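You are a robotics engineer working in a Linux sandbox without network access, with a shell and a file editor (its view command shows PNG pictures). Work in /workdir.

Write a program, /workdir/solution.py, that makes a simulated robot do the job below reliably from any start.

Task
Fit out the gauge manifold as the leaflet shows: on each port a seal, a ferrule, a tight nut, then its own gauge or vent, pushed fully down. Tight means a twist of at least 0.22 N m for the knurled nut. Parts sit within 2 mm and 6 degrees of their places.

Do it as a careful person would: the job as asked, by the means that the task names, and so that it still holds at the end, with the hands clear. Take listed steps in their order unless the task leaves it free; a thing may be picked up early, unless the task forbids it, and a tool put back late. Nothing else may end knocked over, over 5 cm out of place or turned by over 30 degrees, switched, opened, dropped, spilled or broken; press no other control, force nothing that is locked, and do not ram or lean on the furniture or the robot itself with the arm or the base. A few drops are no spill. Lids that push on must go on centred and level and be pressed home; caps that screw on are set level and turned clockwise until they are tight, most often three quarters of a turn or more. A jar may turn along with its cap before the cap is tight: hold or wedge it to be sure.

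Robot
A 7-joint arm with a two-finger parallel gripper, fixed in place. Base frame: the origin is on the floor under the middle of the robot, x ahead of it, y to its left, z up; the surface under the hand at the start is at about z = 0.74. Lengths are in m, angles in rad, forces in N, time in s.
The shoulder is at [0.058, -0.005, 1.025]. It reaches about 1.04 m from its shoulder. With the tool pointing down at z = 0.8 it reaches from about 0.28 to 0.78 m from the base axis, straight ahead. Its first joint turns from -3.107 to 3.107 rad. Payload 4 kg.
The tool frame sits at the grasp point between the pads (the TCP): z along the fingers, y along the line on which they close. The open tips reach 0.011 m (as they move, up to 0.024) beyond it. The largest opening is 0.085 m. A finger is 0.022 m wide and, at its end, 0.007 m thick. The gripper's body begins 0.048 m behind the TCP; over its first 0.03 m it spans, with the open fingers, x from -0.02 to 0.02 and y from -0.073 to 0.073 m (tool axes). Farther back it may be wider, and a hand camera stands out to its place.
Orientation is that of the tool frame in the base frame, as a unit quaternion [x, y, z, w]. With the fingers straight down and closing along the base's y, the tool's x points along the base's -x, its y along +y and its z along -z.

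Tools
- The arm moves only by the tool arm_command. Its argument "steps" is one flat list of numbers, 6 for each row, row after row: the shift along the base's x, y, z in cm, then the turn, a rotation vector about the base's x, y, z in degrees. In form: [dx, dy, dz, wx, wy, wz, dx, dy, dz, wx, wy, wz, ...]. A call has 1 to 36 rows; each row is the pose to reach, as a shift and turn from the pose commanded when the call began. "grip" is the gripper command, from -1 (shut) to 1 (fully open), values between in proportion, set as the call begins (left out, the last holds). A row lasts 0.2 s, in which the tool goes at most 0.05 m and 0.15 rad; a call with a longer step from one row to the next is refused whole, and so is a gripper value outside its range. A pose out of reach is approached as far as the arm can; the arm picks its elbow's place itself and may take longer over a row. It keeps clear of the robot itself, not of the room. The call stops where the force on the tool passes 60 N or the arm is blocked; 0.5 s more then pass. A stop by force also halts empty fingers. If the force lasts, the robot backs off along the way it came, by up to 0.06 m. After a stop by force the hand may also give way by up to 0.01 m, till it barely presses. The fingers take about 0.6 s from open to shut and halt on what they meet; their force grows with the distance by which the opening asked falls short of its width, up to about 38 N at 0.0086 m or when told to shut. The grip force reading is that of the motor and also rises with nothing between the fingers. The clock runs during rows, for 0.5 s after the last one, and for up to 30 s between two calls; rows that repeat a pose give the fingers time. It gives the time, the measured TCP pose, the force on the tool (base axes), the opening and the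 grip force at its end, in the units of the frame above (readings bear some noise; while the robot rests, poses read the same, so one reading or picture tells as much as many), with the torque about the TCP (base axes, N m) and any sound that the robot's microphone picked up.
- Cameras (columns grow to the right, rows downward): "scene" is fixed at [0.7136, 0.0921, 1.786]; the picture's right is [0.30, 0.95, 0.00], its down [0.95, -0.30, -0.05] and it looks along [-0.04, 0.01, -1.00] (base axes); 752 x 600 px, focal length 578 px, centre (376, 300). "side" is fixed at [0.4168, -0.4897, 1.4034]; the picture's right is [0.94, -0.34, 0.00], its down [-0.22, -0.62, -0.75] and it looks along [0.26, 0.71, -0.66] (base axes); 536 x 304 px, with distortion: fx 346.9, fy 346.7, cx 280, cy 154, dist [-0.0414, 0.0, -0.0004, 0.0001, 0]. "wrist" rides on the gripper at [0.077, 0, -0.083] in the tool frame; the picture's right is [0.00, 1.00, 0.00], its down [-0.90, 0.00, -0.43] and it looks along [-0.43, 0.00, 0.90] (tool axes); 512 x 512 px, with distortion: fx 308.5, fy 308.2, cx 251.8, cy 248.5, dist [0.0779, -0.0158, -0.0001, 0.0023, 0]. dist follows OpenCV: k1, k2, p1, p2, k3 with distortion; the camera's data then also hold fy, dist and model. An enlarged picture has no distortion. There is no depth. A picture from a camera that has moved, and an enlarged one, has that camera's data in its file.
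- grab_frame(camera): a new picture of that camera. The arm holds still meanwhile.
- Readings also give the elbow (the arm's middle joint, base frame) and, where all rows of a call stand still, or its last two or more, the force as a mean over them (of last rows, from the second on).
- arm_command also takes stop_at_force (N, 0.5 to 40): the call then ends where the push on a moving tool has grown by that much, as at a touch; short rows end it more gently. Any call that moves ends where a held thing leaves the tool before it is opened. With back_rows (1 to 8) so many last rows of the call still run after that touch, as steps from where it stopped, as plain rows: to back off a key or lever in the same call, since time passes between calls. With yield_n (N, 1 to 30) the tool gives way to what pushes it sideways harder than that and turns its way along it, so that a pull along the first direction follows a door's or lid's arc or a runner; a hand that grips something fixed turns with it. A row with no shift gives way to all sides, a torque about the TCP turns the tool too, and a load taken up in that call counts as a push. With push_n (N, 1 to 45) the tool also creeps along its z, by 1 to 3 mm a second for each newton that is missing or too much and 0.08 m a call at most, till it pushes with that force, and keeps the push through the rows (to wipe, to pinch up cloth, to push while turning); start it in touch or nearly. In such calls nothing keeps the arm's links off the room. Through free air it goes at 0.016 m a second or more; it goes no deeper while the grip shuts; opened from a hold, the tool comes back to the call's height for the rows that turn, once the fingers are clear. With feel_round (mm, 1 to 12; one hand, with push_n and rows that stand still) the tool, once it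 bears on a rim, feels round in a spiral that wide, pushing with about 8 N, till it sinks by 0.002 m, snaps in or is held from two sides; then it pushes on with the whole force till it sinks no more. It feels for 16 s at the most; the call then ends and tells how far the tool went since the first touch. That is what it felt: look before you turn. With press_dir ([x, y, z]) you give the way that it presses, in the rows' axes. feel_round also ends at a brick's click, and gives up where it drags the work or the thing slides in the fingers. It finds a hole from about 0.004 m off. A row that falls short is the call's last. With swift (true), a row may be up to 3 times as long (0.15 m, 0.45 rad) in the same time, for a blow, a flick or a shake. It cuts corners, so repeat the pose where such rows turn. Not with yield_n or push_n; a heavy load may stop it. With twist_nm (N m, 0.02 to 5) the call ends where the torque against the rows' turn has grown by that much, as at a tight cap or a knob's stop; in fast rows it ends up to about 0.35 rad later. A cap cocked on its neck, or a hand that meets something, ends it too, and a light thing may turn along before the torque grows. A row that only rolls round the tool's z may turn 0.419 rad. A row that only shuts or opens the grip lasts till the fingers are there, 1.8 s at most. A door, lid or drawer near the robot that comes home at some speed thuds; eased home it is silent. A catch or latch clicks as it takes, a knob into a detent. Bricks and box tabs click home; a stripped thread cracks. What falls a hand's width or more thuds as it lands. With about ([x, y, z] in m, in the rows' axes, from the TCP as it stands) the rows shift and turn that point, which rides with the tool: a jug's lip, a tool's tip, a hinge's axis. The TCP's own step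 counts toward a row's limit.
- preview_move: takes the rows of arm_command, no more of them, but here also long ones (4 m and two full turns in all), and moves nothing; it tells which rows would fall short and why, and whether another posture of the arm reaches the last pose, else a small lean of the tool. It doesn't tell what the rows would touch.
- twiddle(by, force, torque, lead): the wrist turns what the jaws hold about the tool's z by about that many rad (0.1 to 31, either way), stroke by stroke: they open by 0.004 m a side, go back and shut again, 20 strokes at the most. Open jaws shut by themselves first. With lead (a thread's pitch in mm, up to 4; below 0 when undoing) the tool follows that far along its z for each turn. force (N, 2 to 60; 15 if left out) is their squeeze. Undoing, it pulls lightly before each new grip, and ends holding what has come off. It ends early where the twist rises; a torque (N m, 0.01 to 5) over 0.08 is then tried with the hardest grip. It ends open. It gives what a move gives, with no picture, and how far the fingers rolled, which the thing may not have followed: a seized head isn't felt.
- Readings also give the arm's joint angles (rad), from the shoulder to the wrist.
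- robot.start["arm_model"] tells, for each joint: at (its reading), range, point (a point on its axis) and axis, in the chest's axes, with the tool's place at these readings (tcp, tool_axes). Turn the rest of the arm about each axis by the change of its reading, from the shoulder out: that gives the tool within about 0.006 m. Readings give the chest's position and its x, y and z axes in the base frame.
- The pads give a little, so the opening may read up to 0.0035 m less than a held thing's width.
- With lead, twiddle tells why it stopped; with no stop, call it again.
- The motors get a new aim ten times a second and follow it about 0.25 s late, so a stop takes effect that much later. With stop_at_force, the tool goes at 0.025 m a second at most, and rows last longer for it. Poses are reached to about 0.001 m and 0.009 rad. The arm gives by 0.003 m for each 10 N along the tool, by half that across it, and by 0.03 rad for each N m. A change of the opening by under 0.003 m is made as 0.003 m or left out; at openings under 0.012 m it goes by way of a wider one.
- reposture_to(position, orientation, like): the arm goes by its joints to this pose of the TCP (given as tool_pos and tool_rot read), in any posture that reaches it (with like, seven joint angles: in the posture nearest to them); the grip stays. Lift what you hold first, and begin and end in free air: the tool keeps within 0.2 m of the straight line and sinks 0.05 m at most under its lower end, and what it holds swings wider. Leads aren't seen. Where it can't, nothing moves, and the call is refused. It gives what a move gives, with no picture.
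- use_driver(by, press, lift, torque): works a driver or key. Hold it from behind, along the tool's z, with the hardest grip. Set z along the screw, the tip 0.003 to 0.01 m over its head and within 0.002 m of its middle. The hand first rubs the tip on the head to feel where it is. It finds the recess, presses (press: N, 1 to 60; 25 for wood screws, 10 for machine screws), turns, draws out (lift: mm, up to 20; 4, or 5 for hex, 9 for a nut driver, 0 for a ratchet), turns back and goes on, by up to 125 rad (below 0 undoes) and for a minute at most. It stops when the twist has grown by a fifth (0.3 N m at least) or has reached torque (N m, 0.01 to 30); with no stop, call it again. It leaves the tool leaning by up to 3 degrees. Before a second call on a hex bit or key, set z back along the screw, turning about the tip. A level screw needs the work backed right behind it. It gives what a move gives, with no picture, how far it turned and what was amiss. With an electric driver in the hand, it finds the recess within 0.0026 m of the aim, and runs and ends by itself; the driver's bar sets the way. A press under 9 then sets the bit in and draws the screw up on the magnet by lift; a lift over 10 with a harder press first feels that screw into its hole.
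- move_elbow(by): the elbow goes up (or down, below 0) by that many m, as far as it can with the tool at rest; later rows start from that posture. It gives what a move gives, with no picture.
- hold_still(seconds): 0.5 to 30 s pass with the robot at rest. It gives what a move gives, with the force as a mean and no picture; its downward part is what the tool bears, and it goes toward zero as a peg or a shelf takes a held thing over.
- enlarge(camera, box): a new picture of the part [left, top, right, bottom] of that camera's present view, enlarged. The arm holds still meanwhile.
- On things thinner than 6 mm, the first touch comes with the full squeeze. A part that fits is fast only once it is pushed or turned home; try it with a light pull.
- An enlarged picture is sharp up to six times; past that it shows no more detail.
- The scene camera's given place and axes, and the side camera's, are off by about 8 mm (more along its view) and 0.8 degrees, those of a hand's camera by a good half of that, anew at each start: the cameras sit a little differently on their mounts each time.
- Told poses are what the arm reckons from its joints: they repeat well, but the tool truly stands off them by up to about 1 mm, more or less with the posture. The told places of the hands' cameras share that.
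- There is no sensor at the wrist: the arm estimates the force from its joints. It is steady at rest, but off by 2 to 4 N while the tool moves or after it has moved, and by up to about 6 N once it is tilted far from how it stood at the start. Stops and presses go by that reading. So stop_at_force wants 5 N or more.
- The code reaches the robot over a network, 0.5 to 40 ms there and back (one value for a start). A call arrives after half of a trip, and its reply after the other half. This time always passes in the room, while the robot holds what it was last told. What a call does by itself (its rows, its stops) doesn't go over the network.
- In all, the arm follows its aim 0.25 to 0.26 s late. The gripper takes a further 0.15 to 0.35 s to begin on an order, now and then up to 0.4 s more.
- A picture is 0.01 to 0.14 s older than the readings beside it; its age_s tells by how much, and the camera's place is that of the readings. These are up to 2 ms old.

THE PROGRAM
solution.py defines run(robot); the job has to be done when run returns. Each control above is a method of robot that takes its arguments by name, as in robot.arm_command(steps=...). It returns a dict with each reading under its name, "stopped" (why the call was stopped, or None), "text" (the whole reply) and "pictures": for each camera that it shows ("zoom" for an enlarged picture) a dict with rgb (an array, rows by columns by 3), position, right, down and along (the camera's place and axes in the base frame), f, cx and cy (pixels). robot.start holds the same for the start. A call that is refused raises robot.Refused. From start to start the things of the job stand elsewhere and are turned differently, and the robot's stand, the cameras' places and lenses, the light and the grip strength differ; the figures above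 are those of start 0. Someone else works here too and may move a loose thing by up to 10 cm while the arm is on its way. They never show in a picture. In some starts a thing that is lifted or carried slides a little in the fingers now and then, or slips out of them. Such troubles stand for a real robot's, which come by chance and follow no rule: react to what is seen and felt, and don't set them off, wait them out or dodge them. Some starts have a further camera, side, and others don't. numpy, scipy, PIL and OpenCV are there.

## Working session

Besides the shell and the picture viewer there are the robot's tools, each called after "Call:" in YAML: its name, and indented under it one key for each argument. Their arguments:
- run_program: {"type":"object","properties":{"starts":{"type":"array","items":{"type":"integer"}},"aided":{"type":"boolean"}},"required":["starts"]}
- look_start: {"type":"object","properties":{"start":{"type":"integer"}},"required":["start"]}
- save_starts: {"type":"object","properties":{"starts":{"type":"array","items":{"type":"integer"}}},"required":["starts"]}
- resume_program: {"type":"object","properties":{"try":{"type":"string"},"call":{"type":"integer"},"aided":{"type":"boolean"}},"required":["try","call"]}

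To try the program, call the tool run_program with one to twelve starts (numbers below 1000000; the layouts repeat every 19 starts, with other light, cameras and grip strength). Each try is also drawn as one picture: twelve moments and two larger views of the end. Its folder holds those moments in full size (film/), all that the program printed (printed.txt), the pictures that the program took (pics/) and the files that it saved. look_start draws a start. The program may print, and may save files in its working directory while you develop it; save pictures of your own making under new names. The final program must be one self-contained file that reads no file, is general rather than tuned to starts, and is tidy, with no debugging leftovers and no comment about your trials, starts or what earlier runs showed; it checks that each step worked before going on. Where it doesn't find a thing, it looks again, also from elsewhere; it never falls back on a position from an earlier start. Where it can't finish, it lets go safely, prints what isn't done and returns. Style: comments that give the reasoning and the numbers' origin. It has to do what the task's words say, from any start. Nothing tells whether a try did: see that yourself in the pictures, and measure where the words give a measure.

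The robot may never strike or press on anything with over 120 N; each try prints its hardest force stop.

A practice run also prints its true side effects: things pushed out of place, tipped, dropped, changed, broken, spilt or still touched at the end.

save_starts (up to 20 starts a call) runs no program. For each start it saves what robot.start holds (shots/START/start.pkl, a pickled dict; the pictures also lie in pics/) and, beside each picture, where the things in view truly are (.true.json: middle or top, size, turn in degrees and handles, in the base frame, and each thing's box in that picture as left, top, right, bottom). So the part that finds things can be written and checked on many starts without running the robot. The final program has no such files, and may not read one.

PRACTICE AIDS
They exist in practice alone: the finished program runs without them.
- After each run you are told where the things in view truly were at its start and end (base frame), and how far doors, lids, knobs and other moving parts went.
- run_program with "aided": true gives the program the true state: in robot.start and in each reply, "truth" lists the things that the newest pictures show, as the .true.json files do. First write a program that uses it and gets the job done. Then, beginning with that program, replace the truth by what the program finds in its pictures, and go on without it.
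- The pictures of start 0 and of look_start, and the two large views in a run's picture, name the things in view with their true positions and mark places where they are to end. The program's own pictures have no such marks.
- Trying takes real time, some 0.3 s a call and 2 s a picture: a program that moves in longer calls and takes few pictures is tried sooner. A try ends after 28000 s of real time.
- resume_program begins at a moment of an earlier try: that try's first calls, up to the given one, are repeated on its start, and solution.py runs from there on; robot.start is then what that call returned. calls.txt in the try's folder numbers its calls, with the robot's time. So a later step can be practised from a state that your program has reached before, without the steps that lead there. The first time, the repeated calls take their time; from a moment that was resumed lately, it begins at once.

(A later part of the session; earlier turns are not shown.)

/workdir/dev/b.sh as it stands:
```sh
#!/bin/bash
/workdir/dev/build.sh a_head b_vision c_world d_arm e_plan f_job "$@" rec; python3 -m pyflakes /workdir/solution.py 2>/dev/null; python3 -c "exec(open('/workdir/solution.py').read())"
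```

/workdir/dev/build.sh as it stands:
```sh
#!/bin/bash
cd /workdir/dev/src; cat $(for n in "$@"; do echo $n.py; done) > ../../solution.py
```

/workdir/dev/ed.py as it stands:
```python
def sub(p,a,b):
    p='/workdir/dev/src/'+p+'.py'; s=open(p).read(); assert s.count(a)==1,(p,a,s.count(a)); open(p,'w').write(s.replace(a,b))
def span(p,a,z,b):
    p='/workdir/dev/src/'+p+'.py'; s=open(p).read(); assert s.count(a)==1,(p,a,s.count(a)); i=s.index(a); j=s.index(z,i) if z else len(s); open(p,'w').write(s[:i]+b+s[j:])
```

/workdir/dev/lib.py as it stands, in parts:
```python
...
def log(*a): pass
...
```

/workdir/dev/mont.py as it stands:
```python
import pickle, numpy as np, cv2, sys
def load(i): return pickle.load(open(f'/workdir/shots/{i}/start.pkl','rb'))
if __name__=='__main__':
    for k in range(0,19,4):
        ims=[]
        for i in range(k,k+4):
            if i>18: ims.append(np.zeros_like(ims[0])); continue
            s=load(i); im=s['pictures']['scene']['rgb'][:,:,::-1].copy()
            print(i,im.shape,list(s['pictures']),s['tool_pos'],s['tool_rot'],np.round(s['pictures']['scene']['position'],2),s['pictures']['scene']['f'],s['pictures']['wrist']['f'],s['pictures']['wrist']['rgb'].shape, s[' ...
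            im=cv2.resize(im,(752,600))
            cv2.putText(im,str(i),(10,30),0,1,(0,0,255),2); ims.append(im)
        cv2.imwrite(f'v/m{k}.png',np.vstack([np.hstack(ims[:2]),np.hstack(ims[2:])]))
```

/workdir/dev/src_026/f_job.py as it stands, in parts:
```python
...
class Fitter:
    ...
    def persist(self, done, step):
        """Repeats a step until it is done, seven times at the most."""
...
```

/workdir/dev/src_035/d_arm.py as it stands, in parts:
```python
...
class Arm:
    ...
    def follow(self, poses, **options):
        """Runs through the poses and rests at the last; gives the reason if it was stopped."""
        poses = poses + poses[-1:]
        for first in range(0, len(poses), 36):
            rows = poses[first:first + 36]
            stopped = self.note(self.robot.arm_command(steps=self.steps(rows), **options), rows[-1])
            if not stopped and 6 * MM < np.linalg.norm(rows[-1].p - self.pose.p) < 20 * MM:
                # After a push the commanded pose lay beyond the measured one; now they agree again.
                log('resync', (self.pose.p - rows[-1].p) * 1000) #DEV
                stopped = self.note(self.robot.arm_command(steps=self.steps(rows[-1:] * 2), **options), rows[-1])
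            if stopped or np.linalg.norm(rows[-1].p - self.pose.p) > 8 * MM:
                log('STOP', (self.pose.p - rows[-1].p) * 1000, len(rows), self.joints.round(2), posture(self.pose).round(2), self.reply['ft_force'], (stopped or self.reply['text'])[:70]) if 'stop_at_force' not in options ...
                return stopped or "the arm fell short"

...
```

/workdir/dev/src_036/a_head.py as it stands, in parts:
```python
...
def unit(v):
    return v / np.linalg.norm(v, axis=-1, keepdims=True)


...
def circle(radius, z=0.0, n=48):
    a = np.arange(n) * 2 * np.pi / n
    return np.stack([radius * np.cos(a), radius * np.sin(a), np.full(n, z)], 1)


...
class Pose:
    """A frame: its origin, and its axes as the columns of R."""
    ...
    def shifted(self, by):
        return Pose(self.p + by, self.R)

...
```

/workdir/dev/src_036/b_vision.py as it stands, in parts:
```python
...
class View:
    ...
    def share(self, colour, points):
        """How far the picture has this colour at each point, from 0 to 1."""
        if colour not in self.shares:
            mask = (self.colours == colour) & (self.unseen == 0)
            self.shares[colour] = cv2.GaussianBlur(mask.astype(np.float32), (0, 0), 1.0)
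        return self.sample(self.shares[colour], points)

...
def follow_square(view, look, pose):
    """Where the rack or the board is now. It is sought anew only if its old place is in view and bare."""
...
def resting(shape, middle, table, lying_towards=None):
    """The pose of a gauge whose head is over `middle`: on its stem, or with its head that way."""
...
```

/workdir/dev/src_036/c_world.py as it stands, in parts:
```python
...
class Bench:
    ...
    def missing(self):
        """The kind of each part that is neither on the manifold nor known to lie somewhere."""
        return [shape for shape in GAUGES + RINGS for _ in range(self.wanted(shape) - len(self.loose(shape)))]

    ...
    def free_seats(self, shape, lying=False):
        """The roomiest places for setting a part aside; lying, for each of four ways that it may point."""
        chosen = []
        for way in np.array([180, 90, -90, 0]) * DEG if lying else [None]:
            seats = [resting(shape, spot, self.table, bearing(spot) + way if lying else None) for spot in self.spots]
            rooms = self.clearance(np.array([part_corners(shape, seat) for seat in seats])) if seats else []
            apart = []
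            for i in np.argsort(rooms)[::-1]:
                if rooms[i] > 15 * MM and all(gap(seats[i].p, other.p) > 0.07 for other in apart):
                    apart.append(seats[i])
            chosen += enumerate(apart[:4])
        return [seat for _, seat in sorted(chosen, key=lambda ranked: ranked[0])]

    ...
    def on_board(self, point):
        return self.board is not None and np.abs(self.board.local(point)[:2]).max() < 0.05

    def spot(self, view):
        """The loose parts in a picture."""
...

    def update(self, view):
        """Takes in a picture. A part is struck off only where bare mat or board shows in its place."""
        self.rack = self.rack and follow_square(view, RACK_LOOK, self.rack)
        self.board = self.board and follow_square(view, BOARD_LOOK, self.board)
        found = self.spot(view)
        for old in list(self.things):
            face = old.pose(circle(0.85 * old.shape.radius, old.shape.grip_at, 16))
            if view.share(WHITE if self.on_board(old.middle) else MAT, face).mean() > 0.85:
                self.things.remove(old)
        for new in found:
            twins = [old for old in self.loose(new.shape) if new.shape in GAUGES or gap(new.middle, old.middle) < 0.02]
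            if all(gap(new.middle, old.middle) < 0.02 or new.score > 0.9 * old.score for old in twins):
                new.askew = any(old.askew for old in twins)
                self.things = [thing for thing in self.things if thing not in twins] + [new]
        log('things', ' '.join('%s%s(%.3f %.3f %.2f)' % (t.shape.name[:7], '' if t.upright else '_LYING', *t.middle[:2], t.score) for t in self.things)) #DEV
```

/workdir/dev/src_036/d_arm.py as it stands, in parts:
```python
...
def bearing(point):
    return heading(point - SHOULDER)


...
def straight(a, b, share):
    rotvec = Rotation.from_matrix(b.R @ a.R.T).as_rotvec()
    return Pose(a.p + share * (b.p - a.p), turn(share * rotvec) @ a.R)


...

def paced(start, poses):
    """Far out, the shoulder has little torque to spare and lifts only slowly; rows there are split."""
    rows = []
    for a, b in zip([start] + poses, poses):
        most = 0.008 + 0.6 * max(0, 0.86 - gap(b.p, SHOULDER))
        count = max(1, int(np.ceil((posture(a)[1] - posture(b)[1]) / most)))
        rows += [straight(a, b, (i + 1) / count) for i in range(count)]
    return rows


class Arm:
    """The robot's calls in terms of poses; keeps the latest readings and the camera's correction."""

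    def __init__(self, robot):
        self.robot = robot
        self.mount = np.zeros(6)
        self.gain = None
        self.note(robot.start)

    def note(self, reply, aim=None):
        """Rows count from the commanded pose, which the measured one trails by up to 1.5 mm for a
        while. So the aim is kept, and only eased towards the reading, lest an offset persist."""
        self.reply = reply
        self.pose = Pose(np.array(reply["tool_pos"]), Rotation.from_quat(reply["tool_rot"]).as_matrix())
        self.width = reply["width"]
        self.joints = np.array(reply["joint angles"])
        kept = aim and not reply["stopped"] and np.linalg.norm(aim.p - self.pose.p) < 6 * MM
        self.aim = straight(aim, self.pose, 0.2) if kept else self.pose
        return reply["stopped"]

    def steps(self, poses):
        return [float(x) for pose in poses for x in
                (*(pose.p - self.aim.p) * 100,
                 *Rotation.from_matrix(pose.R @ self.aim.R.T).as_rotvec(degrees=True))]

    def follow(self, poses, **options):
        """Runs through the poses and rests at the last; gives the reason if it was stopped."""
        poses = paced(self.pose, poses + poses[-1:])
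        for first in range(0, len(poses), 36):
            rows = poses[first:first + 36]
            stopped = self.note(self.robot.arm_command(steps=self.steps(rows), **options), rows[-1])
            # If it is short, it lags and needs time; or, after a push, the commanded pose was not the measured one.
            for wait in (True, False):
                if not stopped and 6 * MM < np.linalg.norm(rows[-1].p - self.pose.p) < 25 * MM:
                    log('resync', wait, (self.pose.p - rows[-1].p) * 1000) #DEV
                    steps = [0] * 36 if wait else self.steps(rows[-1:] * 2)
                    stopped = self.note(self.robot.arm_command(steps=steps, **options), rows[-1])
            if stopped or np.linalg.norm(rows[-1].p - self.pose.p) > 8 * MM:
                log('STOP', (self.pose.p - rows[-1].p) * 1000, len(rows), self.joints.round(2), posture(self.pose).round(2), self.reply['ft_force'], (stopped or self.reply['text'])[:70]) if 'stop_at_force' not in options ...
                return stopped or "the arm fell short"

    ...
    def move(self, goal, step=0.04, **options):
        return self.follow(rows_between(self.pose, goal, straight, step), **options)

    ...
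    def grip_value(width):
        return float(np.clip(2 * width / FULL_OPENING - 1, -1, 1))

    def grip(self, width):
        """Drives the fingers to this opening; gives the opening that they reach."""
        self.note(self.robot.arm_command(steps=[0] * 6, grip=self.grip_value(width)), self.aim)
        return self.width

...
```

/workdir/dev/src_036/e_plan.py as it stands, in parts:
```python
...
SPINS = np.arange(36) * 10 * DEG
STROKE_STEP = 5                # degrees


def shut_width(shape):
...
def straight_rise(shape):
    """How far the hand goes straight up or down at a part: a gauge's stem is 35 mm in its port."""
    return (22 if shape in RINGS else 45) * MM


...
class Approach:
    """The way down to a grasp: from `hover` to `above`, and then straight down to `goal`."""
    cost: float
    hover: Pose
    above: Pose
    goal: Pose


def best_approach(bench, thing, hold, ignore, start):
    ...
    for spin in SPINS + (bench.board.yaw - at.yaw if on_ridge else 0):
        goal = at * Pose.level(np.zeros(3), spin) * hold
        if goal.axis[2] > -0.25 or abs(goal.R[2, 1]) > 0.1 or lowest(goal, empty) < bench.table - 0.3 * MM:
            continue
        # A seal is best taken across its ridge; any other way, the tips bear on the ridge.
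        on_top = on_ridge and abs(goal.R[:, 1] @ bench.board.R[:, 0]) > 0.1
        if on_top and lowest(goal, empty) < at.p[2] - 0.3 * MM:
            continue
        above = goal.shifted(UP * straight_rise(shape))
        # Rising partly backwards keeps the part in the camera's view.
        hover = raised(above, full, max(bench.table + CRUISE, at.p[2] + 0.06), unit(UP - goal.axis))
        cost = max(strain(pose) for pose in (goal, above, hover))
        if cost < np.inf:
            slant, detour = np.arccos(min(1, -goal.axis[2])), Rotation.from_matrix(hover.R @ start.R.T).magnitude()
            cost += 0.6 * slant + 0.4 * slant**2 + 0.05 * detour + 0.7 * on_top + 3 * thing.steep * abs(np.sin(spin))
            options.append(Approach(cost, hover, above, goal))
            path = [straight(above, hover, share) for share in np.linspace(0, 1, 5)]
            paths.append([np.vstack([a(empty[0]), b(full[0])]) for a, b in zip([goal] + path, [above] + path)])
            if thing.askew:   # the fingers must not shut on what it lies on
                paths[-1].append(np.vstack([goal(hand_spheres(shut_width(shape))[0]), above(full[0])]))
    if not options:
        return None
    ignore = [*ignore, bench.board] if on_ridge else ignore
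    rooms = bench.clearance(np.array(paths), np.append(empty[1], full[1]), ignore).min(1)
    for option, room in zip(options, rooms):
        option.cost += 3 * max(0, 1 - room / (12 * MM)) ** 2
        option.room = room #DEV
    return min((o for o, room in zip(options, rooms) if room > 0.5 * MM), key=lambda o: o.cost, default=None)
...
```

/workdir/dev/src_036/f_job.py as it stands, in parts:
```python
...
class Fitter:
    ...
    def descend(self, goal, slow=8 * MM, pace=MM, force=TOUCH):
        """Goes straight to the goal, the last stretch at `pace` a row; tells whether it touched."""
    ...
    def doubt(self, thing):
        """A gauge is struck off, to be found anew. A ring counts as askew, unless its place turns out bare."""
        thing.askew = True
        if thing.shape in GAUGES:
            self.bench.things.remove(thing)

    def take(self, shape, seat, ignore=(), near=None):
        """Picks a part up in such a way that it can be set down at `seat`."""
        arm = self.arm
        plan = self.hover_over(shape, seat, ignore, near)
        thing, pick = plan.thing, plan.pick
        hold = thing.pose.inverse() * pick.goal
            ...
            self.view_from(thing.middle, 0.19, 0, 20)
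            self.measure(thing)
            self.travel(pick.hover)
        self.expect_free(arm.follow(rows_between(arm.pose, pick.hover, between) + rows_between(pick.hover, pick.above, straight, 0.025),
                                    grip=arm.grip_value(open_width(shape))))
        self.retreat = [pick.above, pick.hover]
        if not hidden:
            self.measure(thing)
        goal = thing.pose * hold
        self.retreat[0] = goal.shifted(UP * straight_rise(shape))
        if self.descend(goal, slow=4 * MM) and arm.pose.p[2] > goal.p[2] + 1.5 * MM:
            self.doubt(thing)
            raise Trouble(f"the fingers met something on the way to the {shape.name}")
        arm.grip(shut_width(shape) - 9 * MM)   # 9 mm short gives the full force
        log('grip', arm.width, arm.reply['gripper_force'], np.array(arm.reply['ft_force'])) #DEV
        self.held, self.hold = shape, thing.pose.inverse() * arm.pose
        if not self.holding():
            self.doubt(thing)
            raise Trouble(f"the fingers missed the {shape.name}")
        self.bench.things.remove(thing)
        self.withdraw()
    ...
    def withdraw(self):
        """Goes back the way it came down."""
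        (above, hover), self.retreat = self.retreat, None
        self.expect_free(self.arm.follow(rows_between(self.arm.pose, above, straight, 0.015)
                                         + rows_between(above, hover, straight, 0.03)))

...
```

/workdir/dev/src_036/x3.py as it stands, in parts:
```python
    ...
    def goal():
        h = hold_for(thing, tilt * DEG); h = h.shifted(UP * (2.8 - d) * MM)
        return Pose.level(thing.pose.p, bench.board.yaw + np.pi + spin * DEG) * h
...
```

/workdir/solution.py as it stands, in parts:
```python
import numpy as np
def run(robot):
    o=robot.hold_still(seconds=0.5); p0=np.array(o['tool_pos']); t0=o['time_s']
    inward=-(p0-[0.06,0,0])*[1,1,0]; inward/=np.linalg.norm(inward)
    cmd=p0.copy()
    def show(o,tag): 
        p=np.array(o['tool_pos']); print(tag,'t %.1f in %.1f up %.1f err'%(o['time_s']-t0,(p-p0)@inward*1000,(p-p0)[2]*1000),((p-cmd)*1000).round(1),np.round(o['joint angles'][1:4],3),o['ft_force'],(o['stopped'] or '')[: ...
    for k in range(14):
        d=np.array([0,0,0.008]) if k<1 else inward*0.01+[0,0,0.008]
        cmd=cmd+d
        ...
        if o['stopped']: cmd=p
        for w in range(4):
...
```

```bash
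cd /workdir; cat > /tmp/e.py <<'E'
import sys; sys.path.insert(0,'dev')
from ed import *
# --- arm: no pacing, no resync
span('d_arm','def paced(start, poses):','class Arm:','')
span('d_arm','    def note(self, reply, aim=None):','    def steps(self','''    def note(self, reply, aim=None, pressing=False):
        """Rows count from the commanded pose. The measured one trails it by up to 1.5 mm for a while,
        and by more in a push; so the aim is kept, and only eased towards the reading, lest an offset persist."""
        self.reply = reply
        self.pose = Pose(np.array(reply["tool_pos"]), Rotation.from_quat(reply["tool_rot"]).as_matrix())
        self.width = reply["width"]
        self.joints = np.array(reply["joint angles"])
        kept = aim and not reply["stopped"] and np.linalg.norm(aim.p - self.pose.p) < (10 if pressing else 2.5) * MM
        self.aim = straight(aim, self.pose, 0.2) if kept else self.pose
        return reply["stopped"]

''')
span('d_arm','        poses = paced(self.pose, poses + poses[-1:])','                log(\'STOP\'','''        poses = poses + poses[-1:]
        for first in range(0, len(poses), 36):
            rows = poses[first:first + 36]
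            stopped = self.note(self.robot.arm_command(steps=self.steps(rows), **options), rows[-1], "stop_at_force" in options)
            log('off', (self.pose.p - rows[-1].p) * 1000) if 2.5 * MM < np.linalg.norm(rows[-1].p - self.pose.p) and 'stop_at_force' not in options else 0 #DEV
            if stopped or np.linalg.norm(rows[-1].p - self.pose.p) > 15 * MM:
''')
sub('d_arm','grip=self.grip_value(width)), self.aim)','grip=self.grip_value(width)), self.aim, pressing=True)')
# --- heavy gauge
sub('e_plan','STROKE_STEP = 5                # degrees\n','''STROKE_STEP = 5                # degrees
LIFTING_REACH = 0.87           # the shoulder can't lift the heaviest gauge from 0.92 m, and barely from 0.9
''')
sub('e_plan','''    """The way down to a grasp: from `hover` to `above`, and then straight down to `goal`."""''','''    """The way down to a grasp: from `hover` to `above`, and then straight to `goal`."""''')
sub('e_plan','''        above = goal.shifted(UP * straight_rise(shape))
        # Rising partly backwards keeps the part in the camera's view.
''','''        # What is too heavy to lift out there slides in along the table till it comes off.
        excess = max(0, gap(goal.p, SHOULDER) - LIFTING_REACH) if shape is COLD_CATHODE else 0
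        drawn = goal.shifted(-excess * unit(goal.axis * [1, 1, 0])) if excess else goal
        above = drawn.shifted(UP * straight_rise(shape))
        # Rising partly backwards keeps the part in the camera's view.
''')
sub('e_plan','''            if thing.askew:   # the fingers must not shut on what it lies on
''','''            if shape is COLD_CATHODE:
                paths[-1] += [np.vstack([a(empty[0]), a(full[0])]) for a in (straight(goal, drawn, k / 6) for k in range(1, 6))]
            if thing.askew:   # the fingers must not shut on what it lies on
''')
sub('f_job','''        goal = thing.pose * hold
        self.retreat[0] = goal.shifted(UP * straight_rise(shape))
        if self.descend(goal, slow=4 * MM) and arm.pose.p[2] > goal.p[2] + 1.5 * MM:
''','''        goal = thing.pose * hold
        above = self.retreat[0] = pick.above.shifted(goal.p - pick.goal.p)
        # The tool may stand 1 mm higher than it reckons, and a seal flips over if it is gripped too high.
        if self.descend(goal.shifted(-UP * 1.3 * MM * (shape is SEAL)), slow=4 * MM) and np.linalg.norm(arm.pose.p - goal.p) > 2 * MM:
''')
sub('f_job','''        self.bench.things.remove(thing)
        self.withdraw()

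    def holding''','''        self.bench.things.remove(thing)
        if gap(above.p, goal.p) > MM:
            arm.move(above, 2.5 * MM)
            log('drawn in', (arm.pose.p - above.p) * 1000, arm.reply['stopped']) #DEV
        self.withdraw()

    def holding''')
sub('c_world','''            seats = [resting(shape, spot, self.table, bearing(spot) + way if lying else None) for spot in self.spots]
''','''            seats = [resting(shape, spot, level, bearing(spot) + way if lying else None) for spot in self.spots]
''')
sub('c_world','''        chosen = []
        for way in np.array''','''        chosen, level = [], self.table + 2 * MM * (shape is SEAL)   # the tips stand out under a seal
        for way in np.array''')
# --- bare places
span('c_world','    def update(self, view):','        for new in found:','''    def update(self, view):
        """Takes in a picture. A part is struck off only where bare mat or board shows in its place."""
        self.rack = self.rack and follow_square(view, RACK_LOOK, self.rack)
        self.board = self.board and follow_square(view, BOARD_LOOK, self.board)
        found = self.spot(view)
        gone = [old for old in self.things if view.share(WHITE if self.on_board(old.middle) else MAT, old.pose(
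            circle(0.85 * old.shape.radius, old.shape.grip_at, 16))).mean() > 0.85]
        self.things = [thing for thing in self.things if thing not in gone]
''')
sub('c_world','''        log('things',''','''        for old in gone:   # a ring that has not turned up elsewhere may be standing there on its side
            if old.shape in RINGS and old.shape in self.missing():
                self.things.append(replace(old, askew=True))
        log('things',''')
sub('c_world',"'' if t.upright else '_LYING'","'_ASKEW' if t.askew else '' if t.upright else '_LYING'")
E
python3 /tmp/e.py; dev/b.sh; cat dev/t5.py; cat dev/t12.py
```

```text
import sys; sys.path.insert(0,'dev')
from lib import *
from mont import load
exec(src('a_head','b_vision','c_world','d_arm','e_plan'))
NAME={'rubber seal':SEAL,'brass ferrule':FERRULE,'knurled nut':NUT,**{g.name:g for g in GAUGES}}
FX=pickle.load(open('dev/fixed.pkl','rb'))
def bench_of(i):
    k=[j for j in (i,i+19,i+38) if j in FX][0]
    m,rack,board,leaf=[Pose.level(*f) for f in FX[k]]
    v=View(load(k)['pictures']['scene']); A=[];B=[]
    for t in truth(i):
        if NAME[t['name']] in RINGS:
            c=np.array(t['centre']); f=find_rings(v,NAME[t['name']],t['foot_top_z'][0],c,0.03,0.5)
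            if f: A.append(f[0][1]); B.append(c)
    sol=least_squares(lambda x:(Pose.level([x[0],x[1],0],x[2])(np.array(A)-m.p)*[1,1,0]*(1+x[3])+m.p-B)[:,:2].ravel(),np.zeros(4),loss='soft_l1',f_scale=0.002).x
    fix=lambda p:Pose(Pose.level([sol[0],sol[1],0],sol[2])(p.p-m0)*[1+sol[3],1+sol[3],1]+m0,turn(UP*sol[2])@p.R); m0=m.p.copy()
    m,rack,board,leaf=map(fix,(m,rack,board,leaf))
    b=Bench(m); b.rack,b.board,b.leaflet=rack,board,leaf
    for t in truth(i):
        s=NAME[t['name']]; c=np.array(t['centre'])
        if t['tilt']<20: b.things.append(Thing(s,Pose.level(c-UP*s.height/2)))
        else:
            p,sc=find_gauge(v,s,0.74,lambda h:gap(h,c)<0.07); print('lying',i,s.name,sc); b.things.append(Thing(s,fix(p)))
    b.board=Pose.level(np.append(np.mean([t.pose.p for t in b.loose(SEAL)],0)[:2],0.74),np.radians([t for t in truth(i) if t["name"]=="rubber seal"][0]["yaw"]+90))
    return b
if __name__=='__main__':
  for i in map(int,sys.argv[1:]):
    b=bench_of(i); start=Pose(np.array([0.5,0,1.1]),attitude(0,0.4)); msg=[]; t0=time.time()
    for shape,z in ((SEAL,0.021),(FERRULE,0.017),(NUT,0.017)):
        for k in range(4):
            p=best_plan(b,b.loose(shape),Pose.level(b.ports[k]+UP*z),[k],start)
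            if p is None: msg.append('NONE'); b.fitted[k].append(shape); continue
            msg.append('%d%s/%.0f/%.0f'%(round(p.tilt/DEG),'^' if p.higher else '',p.pick.room*1000,p.put.room*1000)); b.things.remove(p.thing); b.fitted[k].append(shape); start=p.put.hover
        msg.append('|')
    for k,shape in enumerate(GAUGES):
        p=best_plan(b,b.loose(shape),Pose.level(b.ports[k]),[k],start)
        if p is None: msg.append('NONE'); continue
        msg.append('%d%s/%.0f/%.0f'%(round(p.tilt/DEG),'^' if p.higher else '',p.pick.room*1000,p.put.room*1000)); b.things.remove(p.thing); b.fitted[k].append(shape); start=p.put.hover
    print(i,' '.join(msg),'%.0fs'%(time.time()-t0))
import sys; sys.path.insert(0,'dev')
from lib import *
exec(src('a_head','b_vision','c_world','d_arm'))
from multiprocessing import Pool
def wides(run):
    R=recs(run); states=sorted(glob.glob(f'runs/{run}/state_*.txt')); last=None
    for i,(n,kw,o) in enumerate(R):
        if 'tool_pos' in o and o['tool_pos'] is not None: last=o
        if n!='enlarge' or kw['box']!=[0,0,512,512] or i<20 or not states: continue
        st=[s for s in states if int(s[-8:-4])<=i] or states[:1]
        b,mount=bench_of(globals(),st[-1]); v=View(o['pictures']['zoom'],mount)
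        pose=Pose(np.array(last['tool_pos']),Rotation.from_quat(last['tool_rot']).as_matrix())
        for body in hand_bodies(last['width']+2*MM): v.cover(pose(body))
        yield i,b,v,o.get('truth') or []
def one(run):
    out=[]; sc={}
    for i,b,v,T in wides(run):
        b.rack=b.rack and follow_square(v,RACK_LOOK,b.rack); b.board=b.board and follow_square(v,BOARD_LOOK,b.board)
        for t in b.spot(v):
            ok=[x for x in T if t.shape.name in x['name'] and 'board' not in x['name'] and gap(np.array(x['centre']),t.middle)<0.015 and (x.get('tilt',0)<45)==t.upright]
            if ok: sc.setdefault(t.shape.name+('' if t.upright else ' lying'),[]).append(float(t.score))
            else: out.append('%s %d FALSE %s%s %s %.2f | %s'%(run,i,t.shape.name,'' if t.upright else ' LYING',t.middle,t.score,[(x['name'],x['centre'],x.get('tilt')) for x in T if gap(np.array(x['centre']),t.middle)<0.05]))
    return out,sc
if __name__=='__main__':
    runs=[r[5:] for a in sys.argv[1:] for r in sorted(glob.glob(f'runs/{a}*')) if os.path.exists(r+'/rec.pkl')]; S={}
    for out,sc in Pool(2).map(one,runs):
        for l in out: print(l[:230])
        for k,x in sc.items(): S.setdefault(k,[]).extend(x)
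    for k,x in S.items(): print(k,len(x),np.percentile(x,[0,2,10,50,90]))
```

```bash
cd /workdir; ls; ls dev dev/src; wc -l dev/src/* solution.py; cat dev/b.sh
```

```text
dev
pics
runs
shots
solution.py
start0
v
dev:
b.sh
ba0.py
base0.py
base1.py
build.sh
cal.pkl
calls.py
cat.py
drops.py
ds.py
e1.py
e2.py
e3.py
e4.py
ed.py
fixed.pkl
hand.py
holds.py
lg.sh
lib.py
mont.py
prof.py
q.py
r.sh
src
src_026
src_029
src_034
src_035
src_036
sum.py
t1.py
t10.py
t11.py
t12.py
t13.py
t14.py
t15.py
t16.py
t17.py
t18.py
t19.py
t2.py
t3.py
t4.py
t5.py
t6.py
t7.py
t8.py
t9.py
vis0.py

dev/src:
a_head.py
b_vision.py
c_world.py
d_arm.py
e_plan.py
f_job.py
rec.py
x1.py
x10.py
x11.py
x2.py
x3.py
x4.py
x5.py
x6.py
x7.py
x8.py
x9.py
   224 dev/src/a_head.py
   384 dev/src/b_vision.py
   217 dev/src/c_world.py
   199 dev/src/d_arm.py
   150 dev/src/e_plan.py
   681 dev/src/f_job.py
    64 dev/src/rec.py
    16 dev/src/x1.py
    35 dev/src/x10.py
    15 dev/src/x11.py
     2 dev/src/x2.py
    26 dev/src/x3.py
    10 dev/src/x4.py
    31 dev/src/x5.py
    12 dev/src/x6.py
    16 dev/src/x7.py
    17 dev/src/x8.py
     8 dev/src/x9.py
  1919 solution.py
  4026 total
#!/bin/bash
/workdir/dev/build.sh a_head b_vision c_world d_arm e_plan f_job "$@" rec; python3 -m pyflakes /workdir/solution.py 2>/dev/null; python3 -c "exec(open('/workdir/solution.py').read())"
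```

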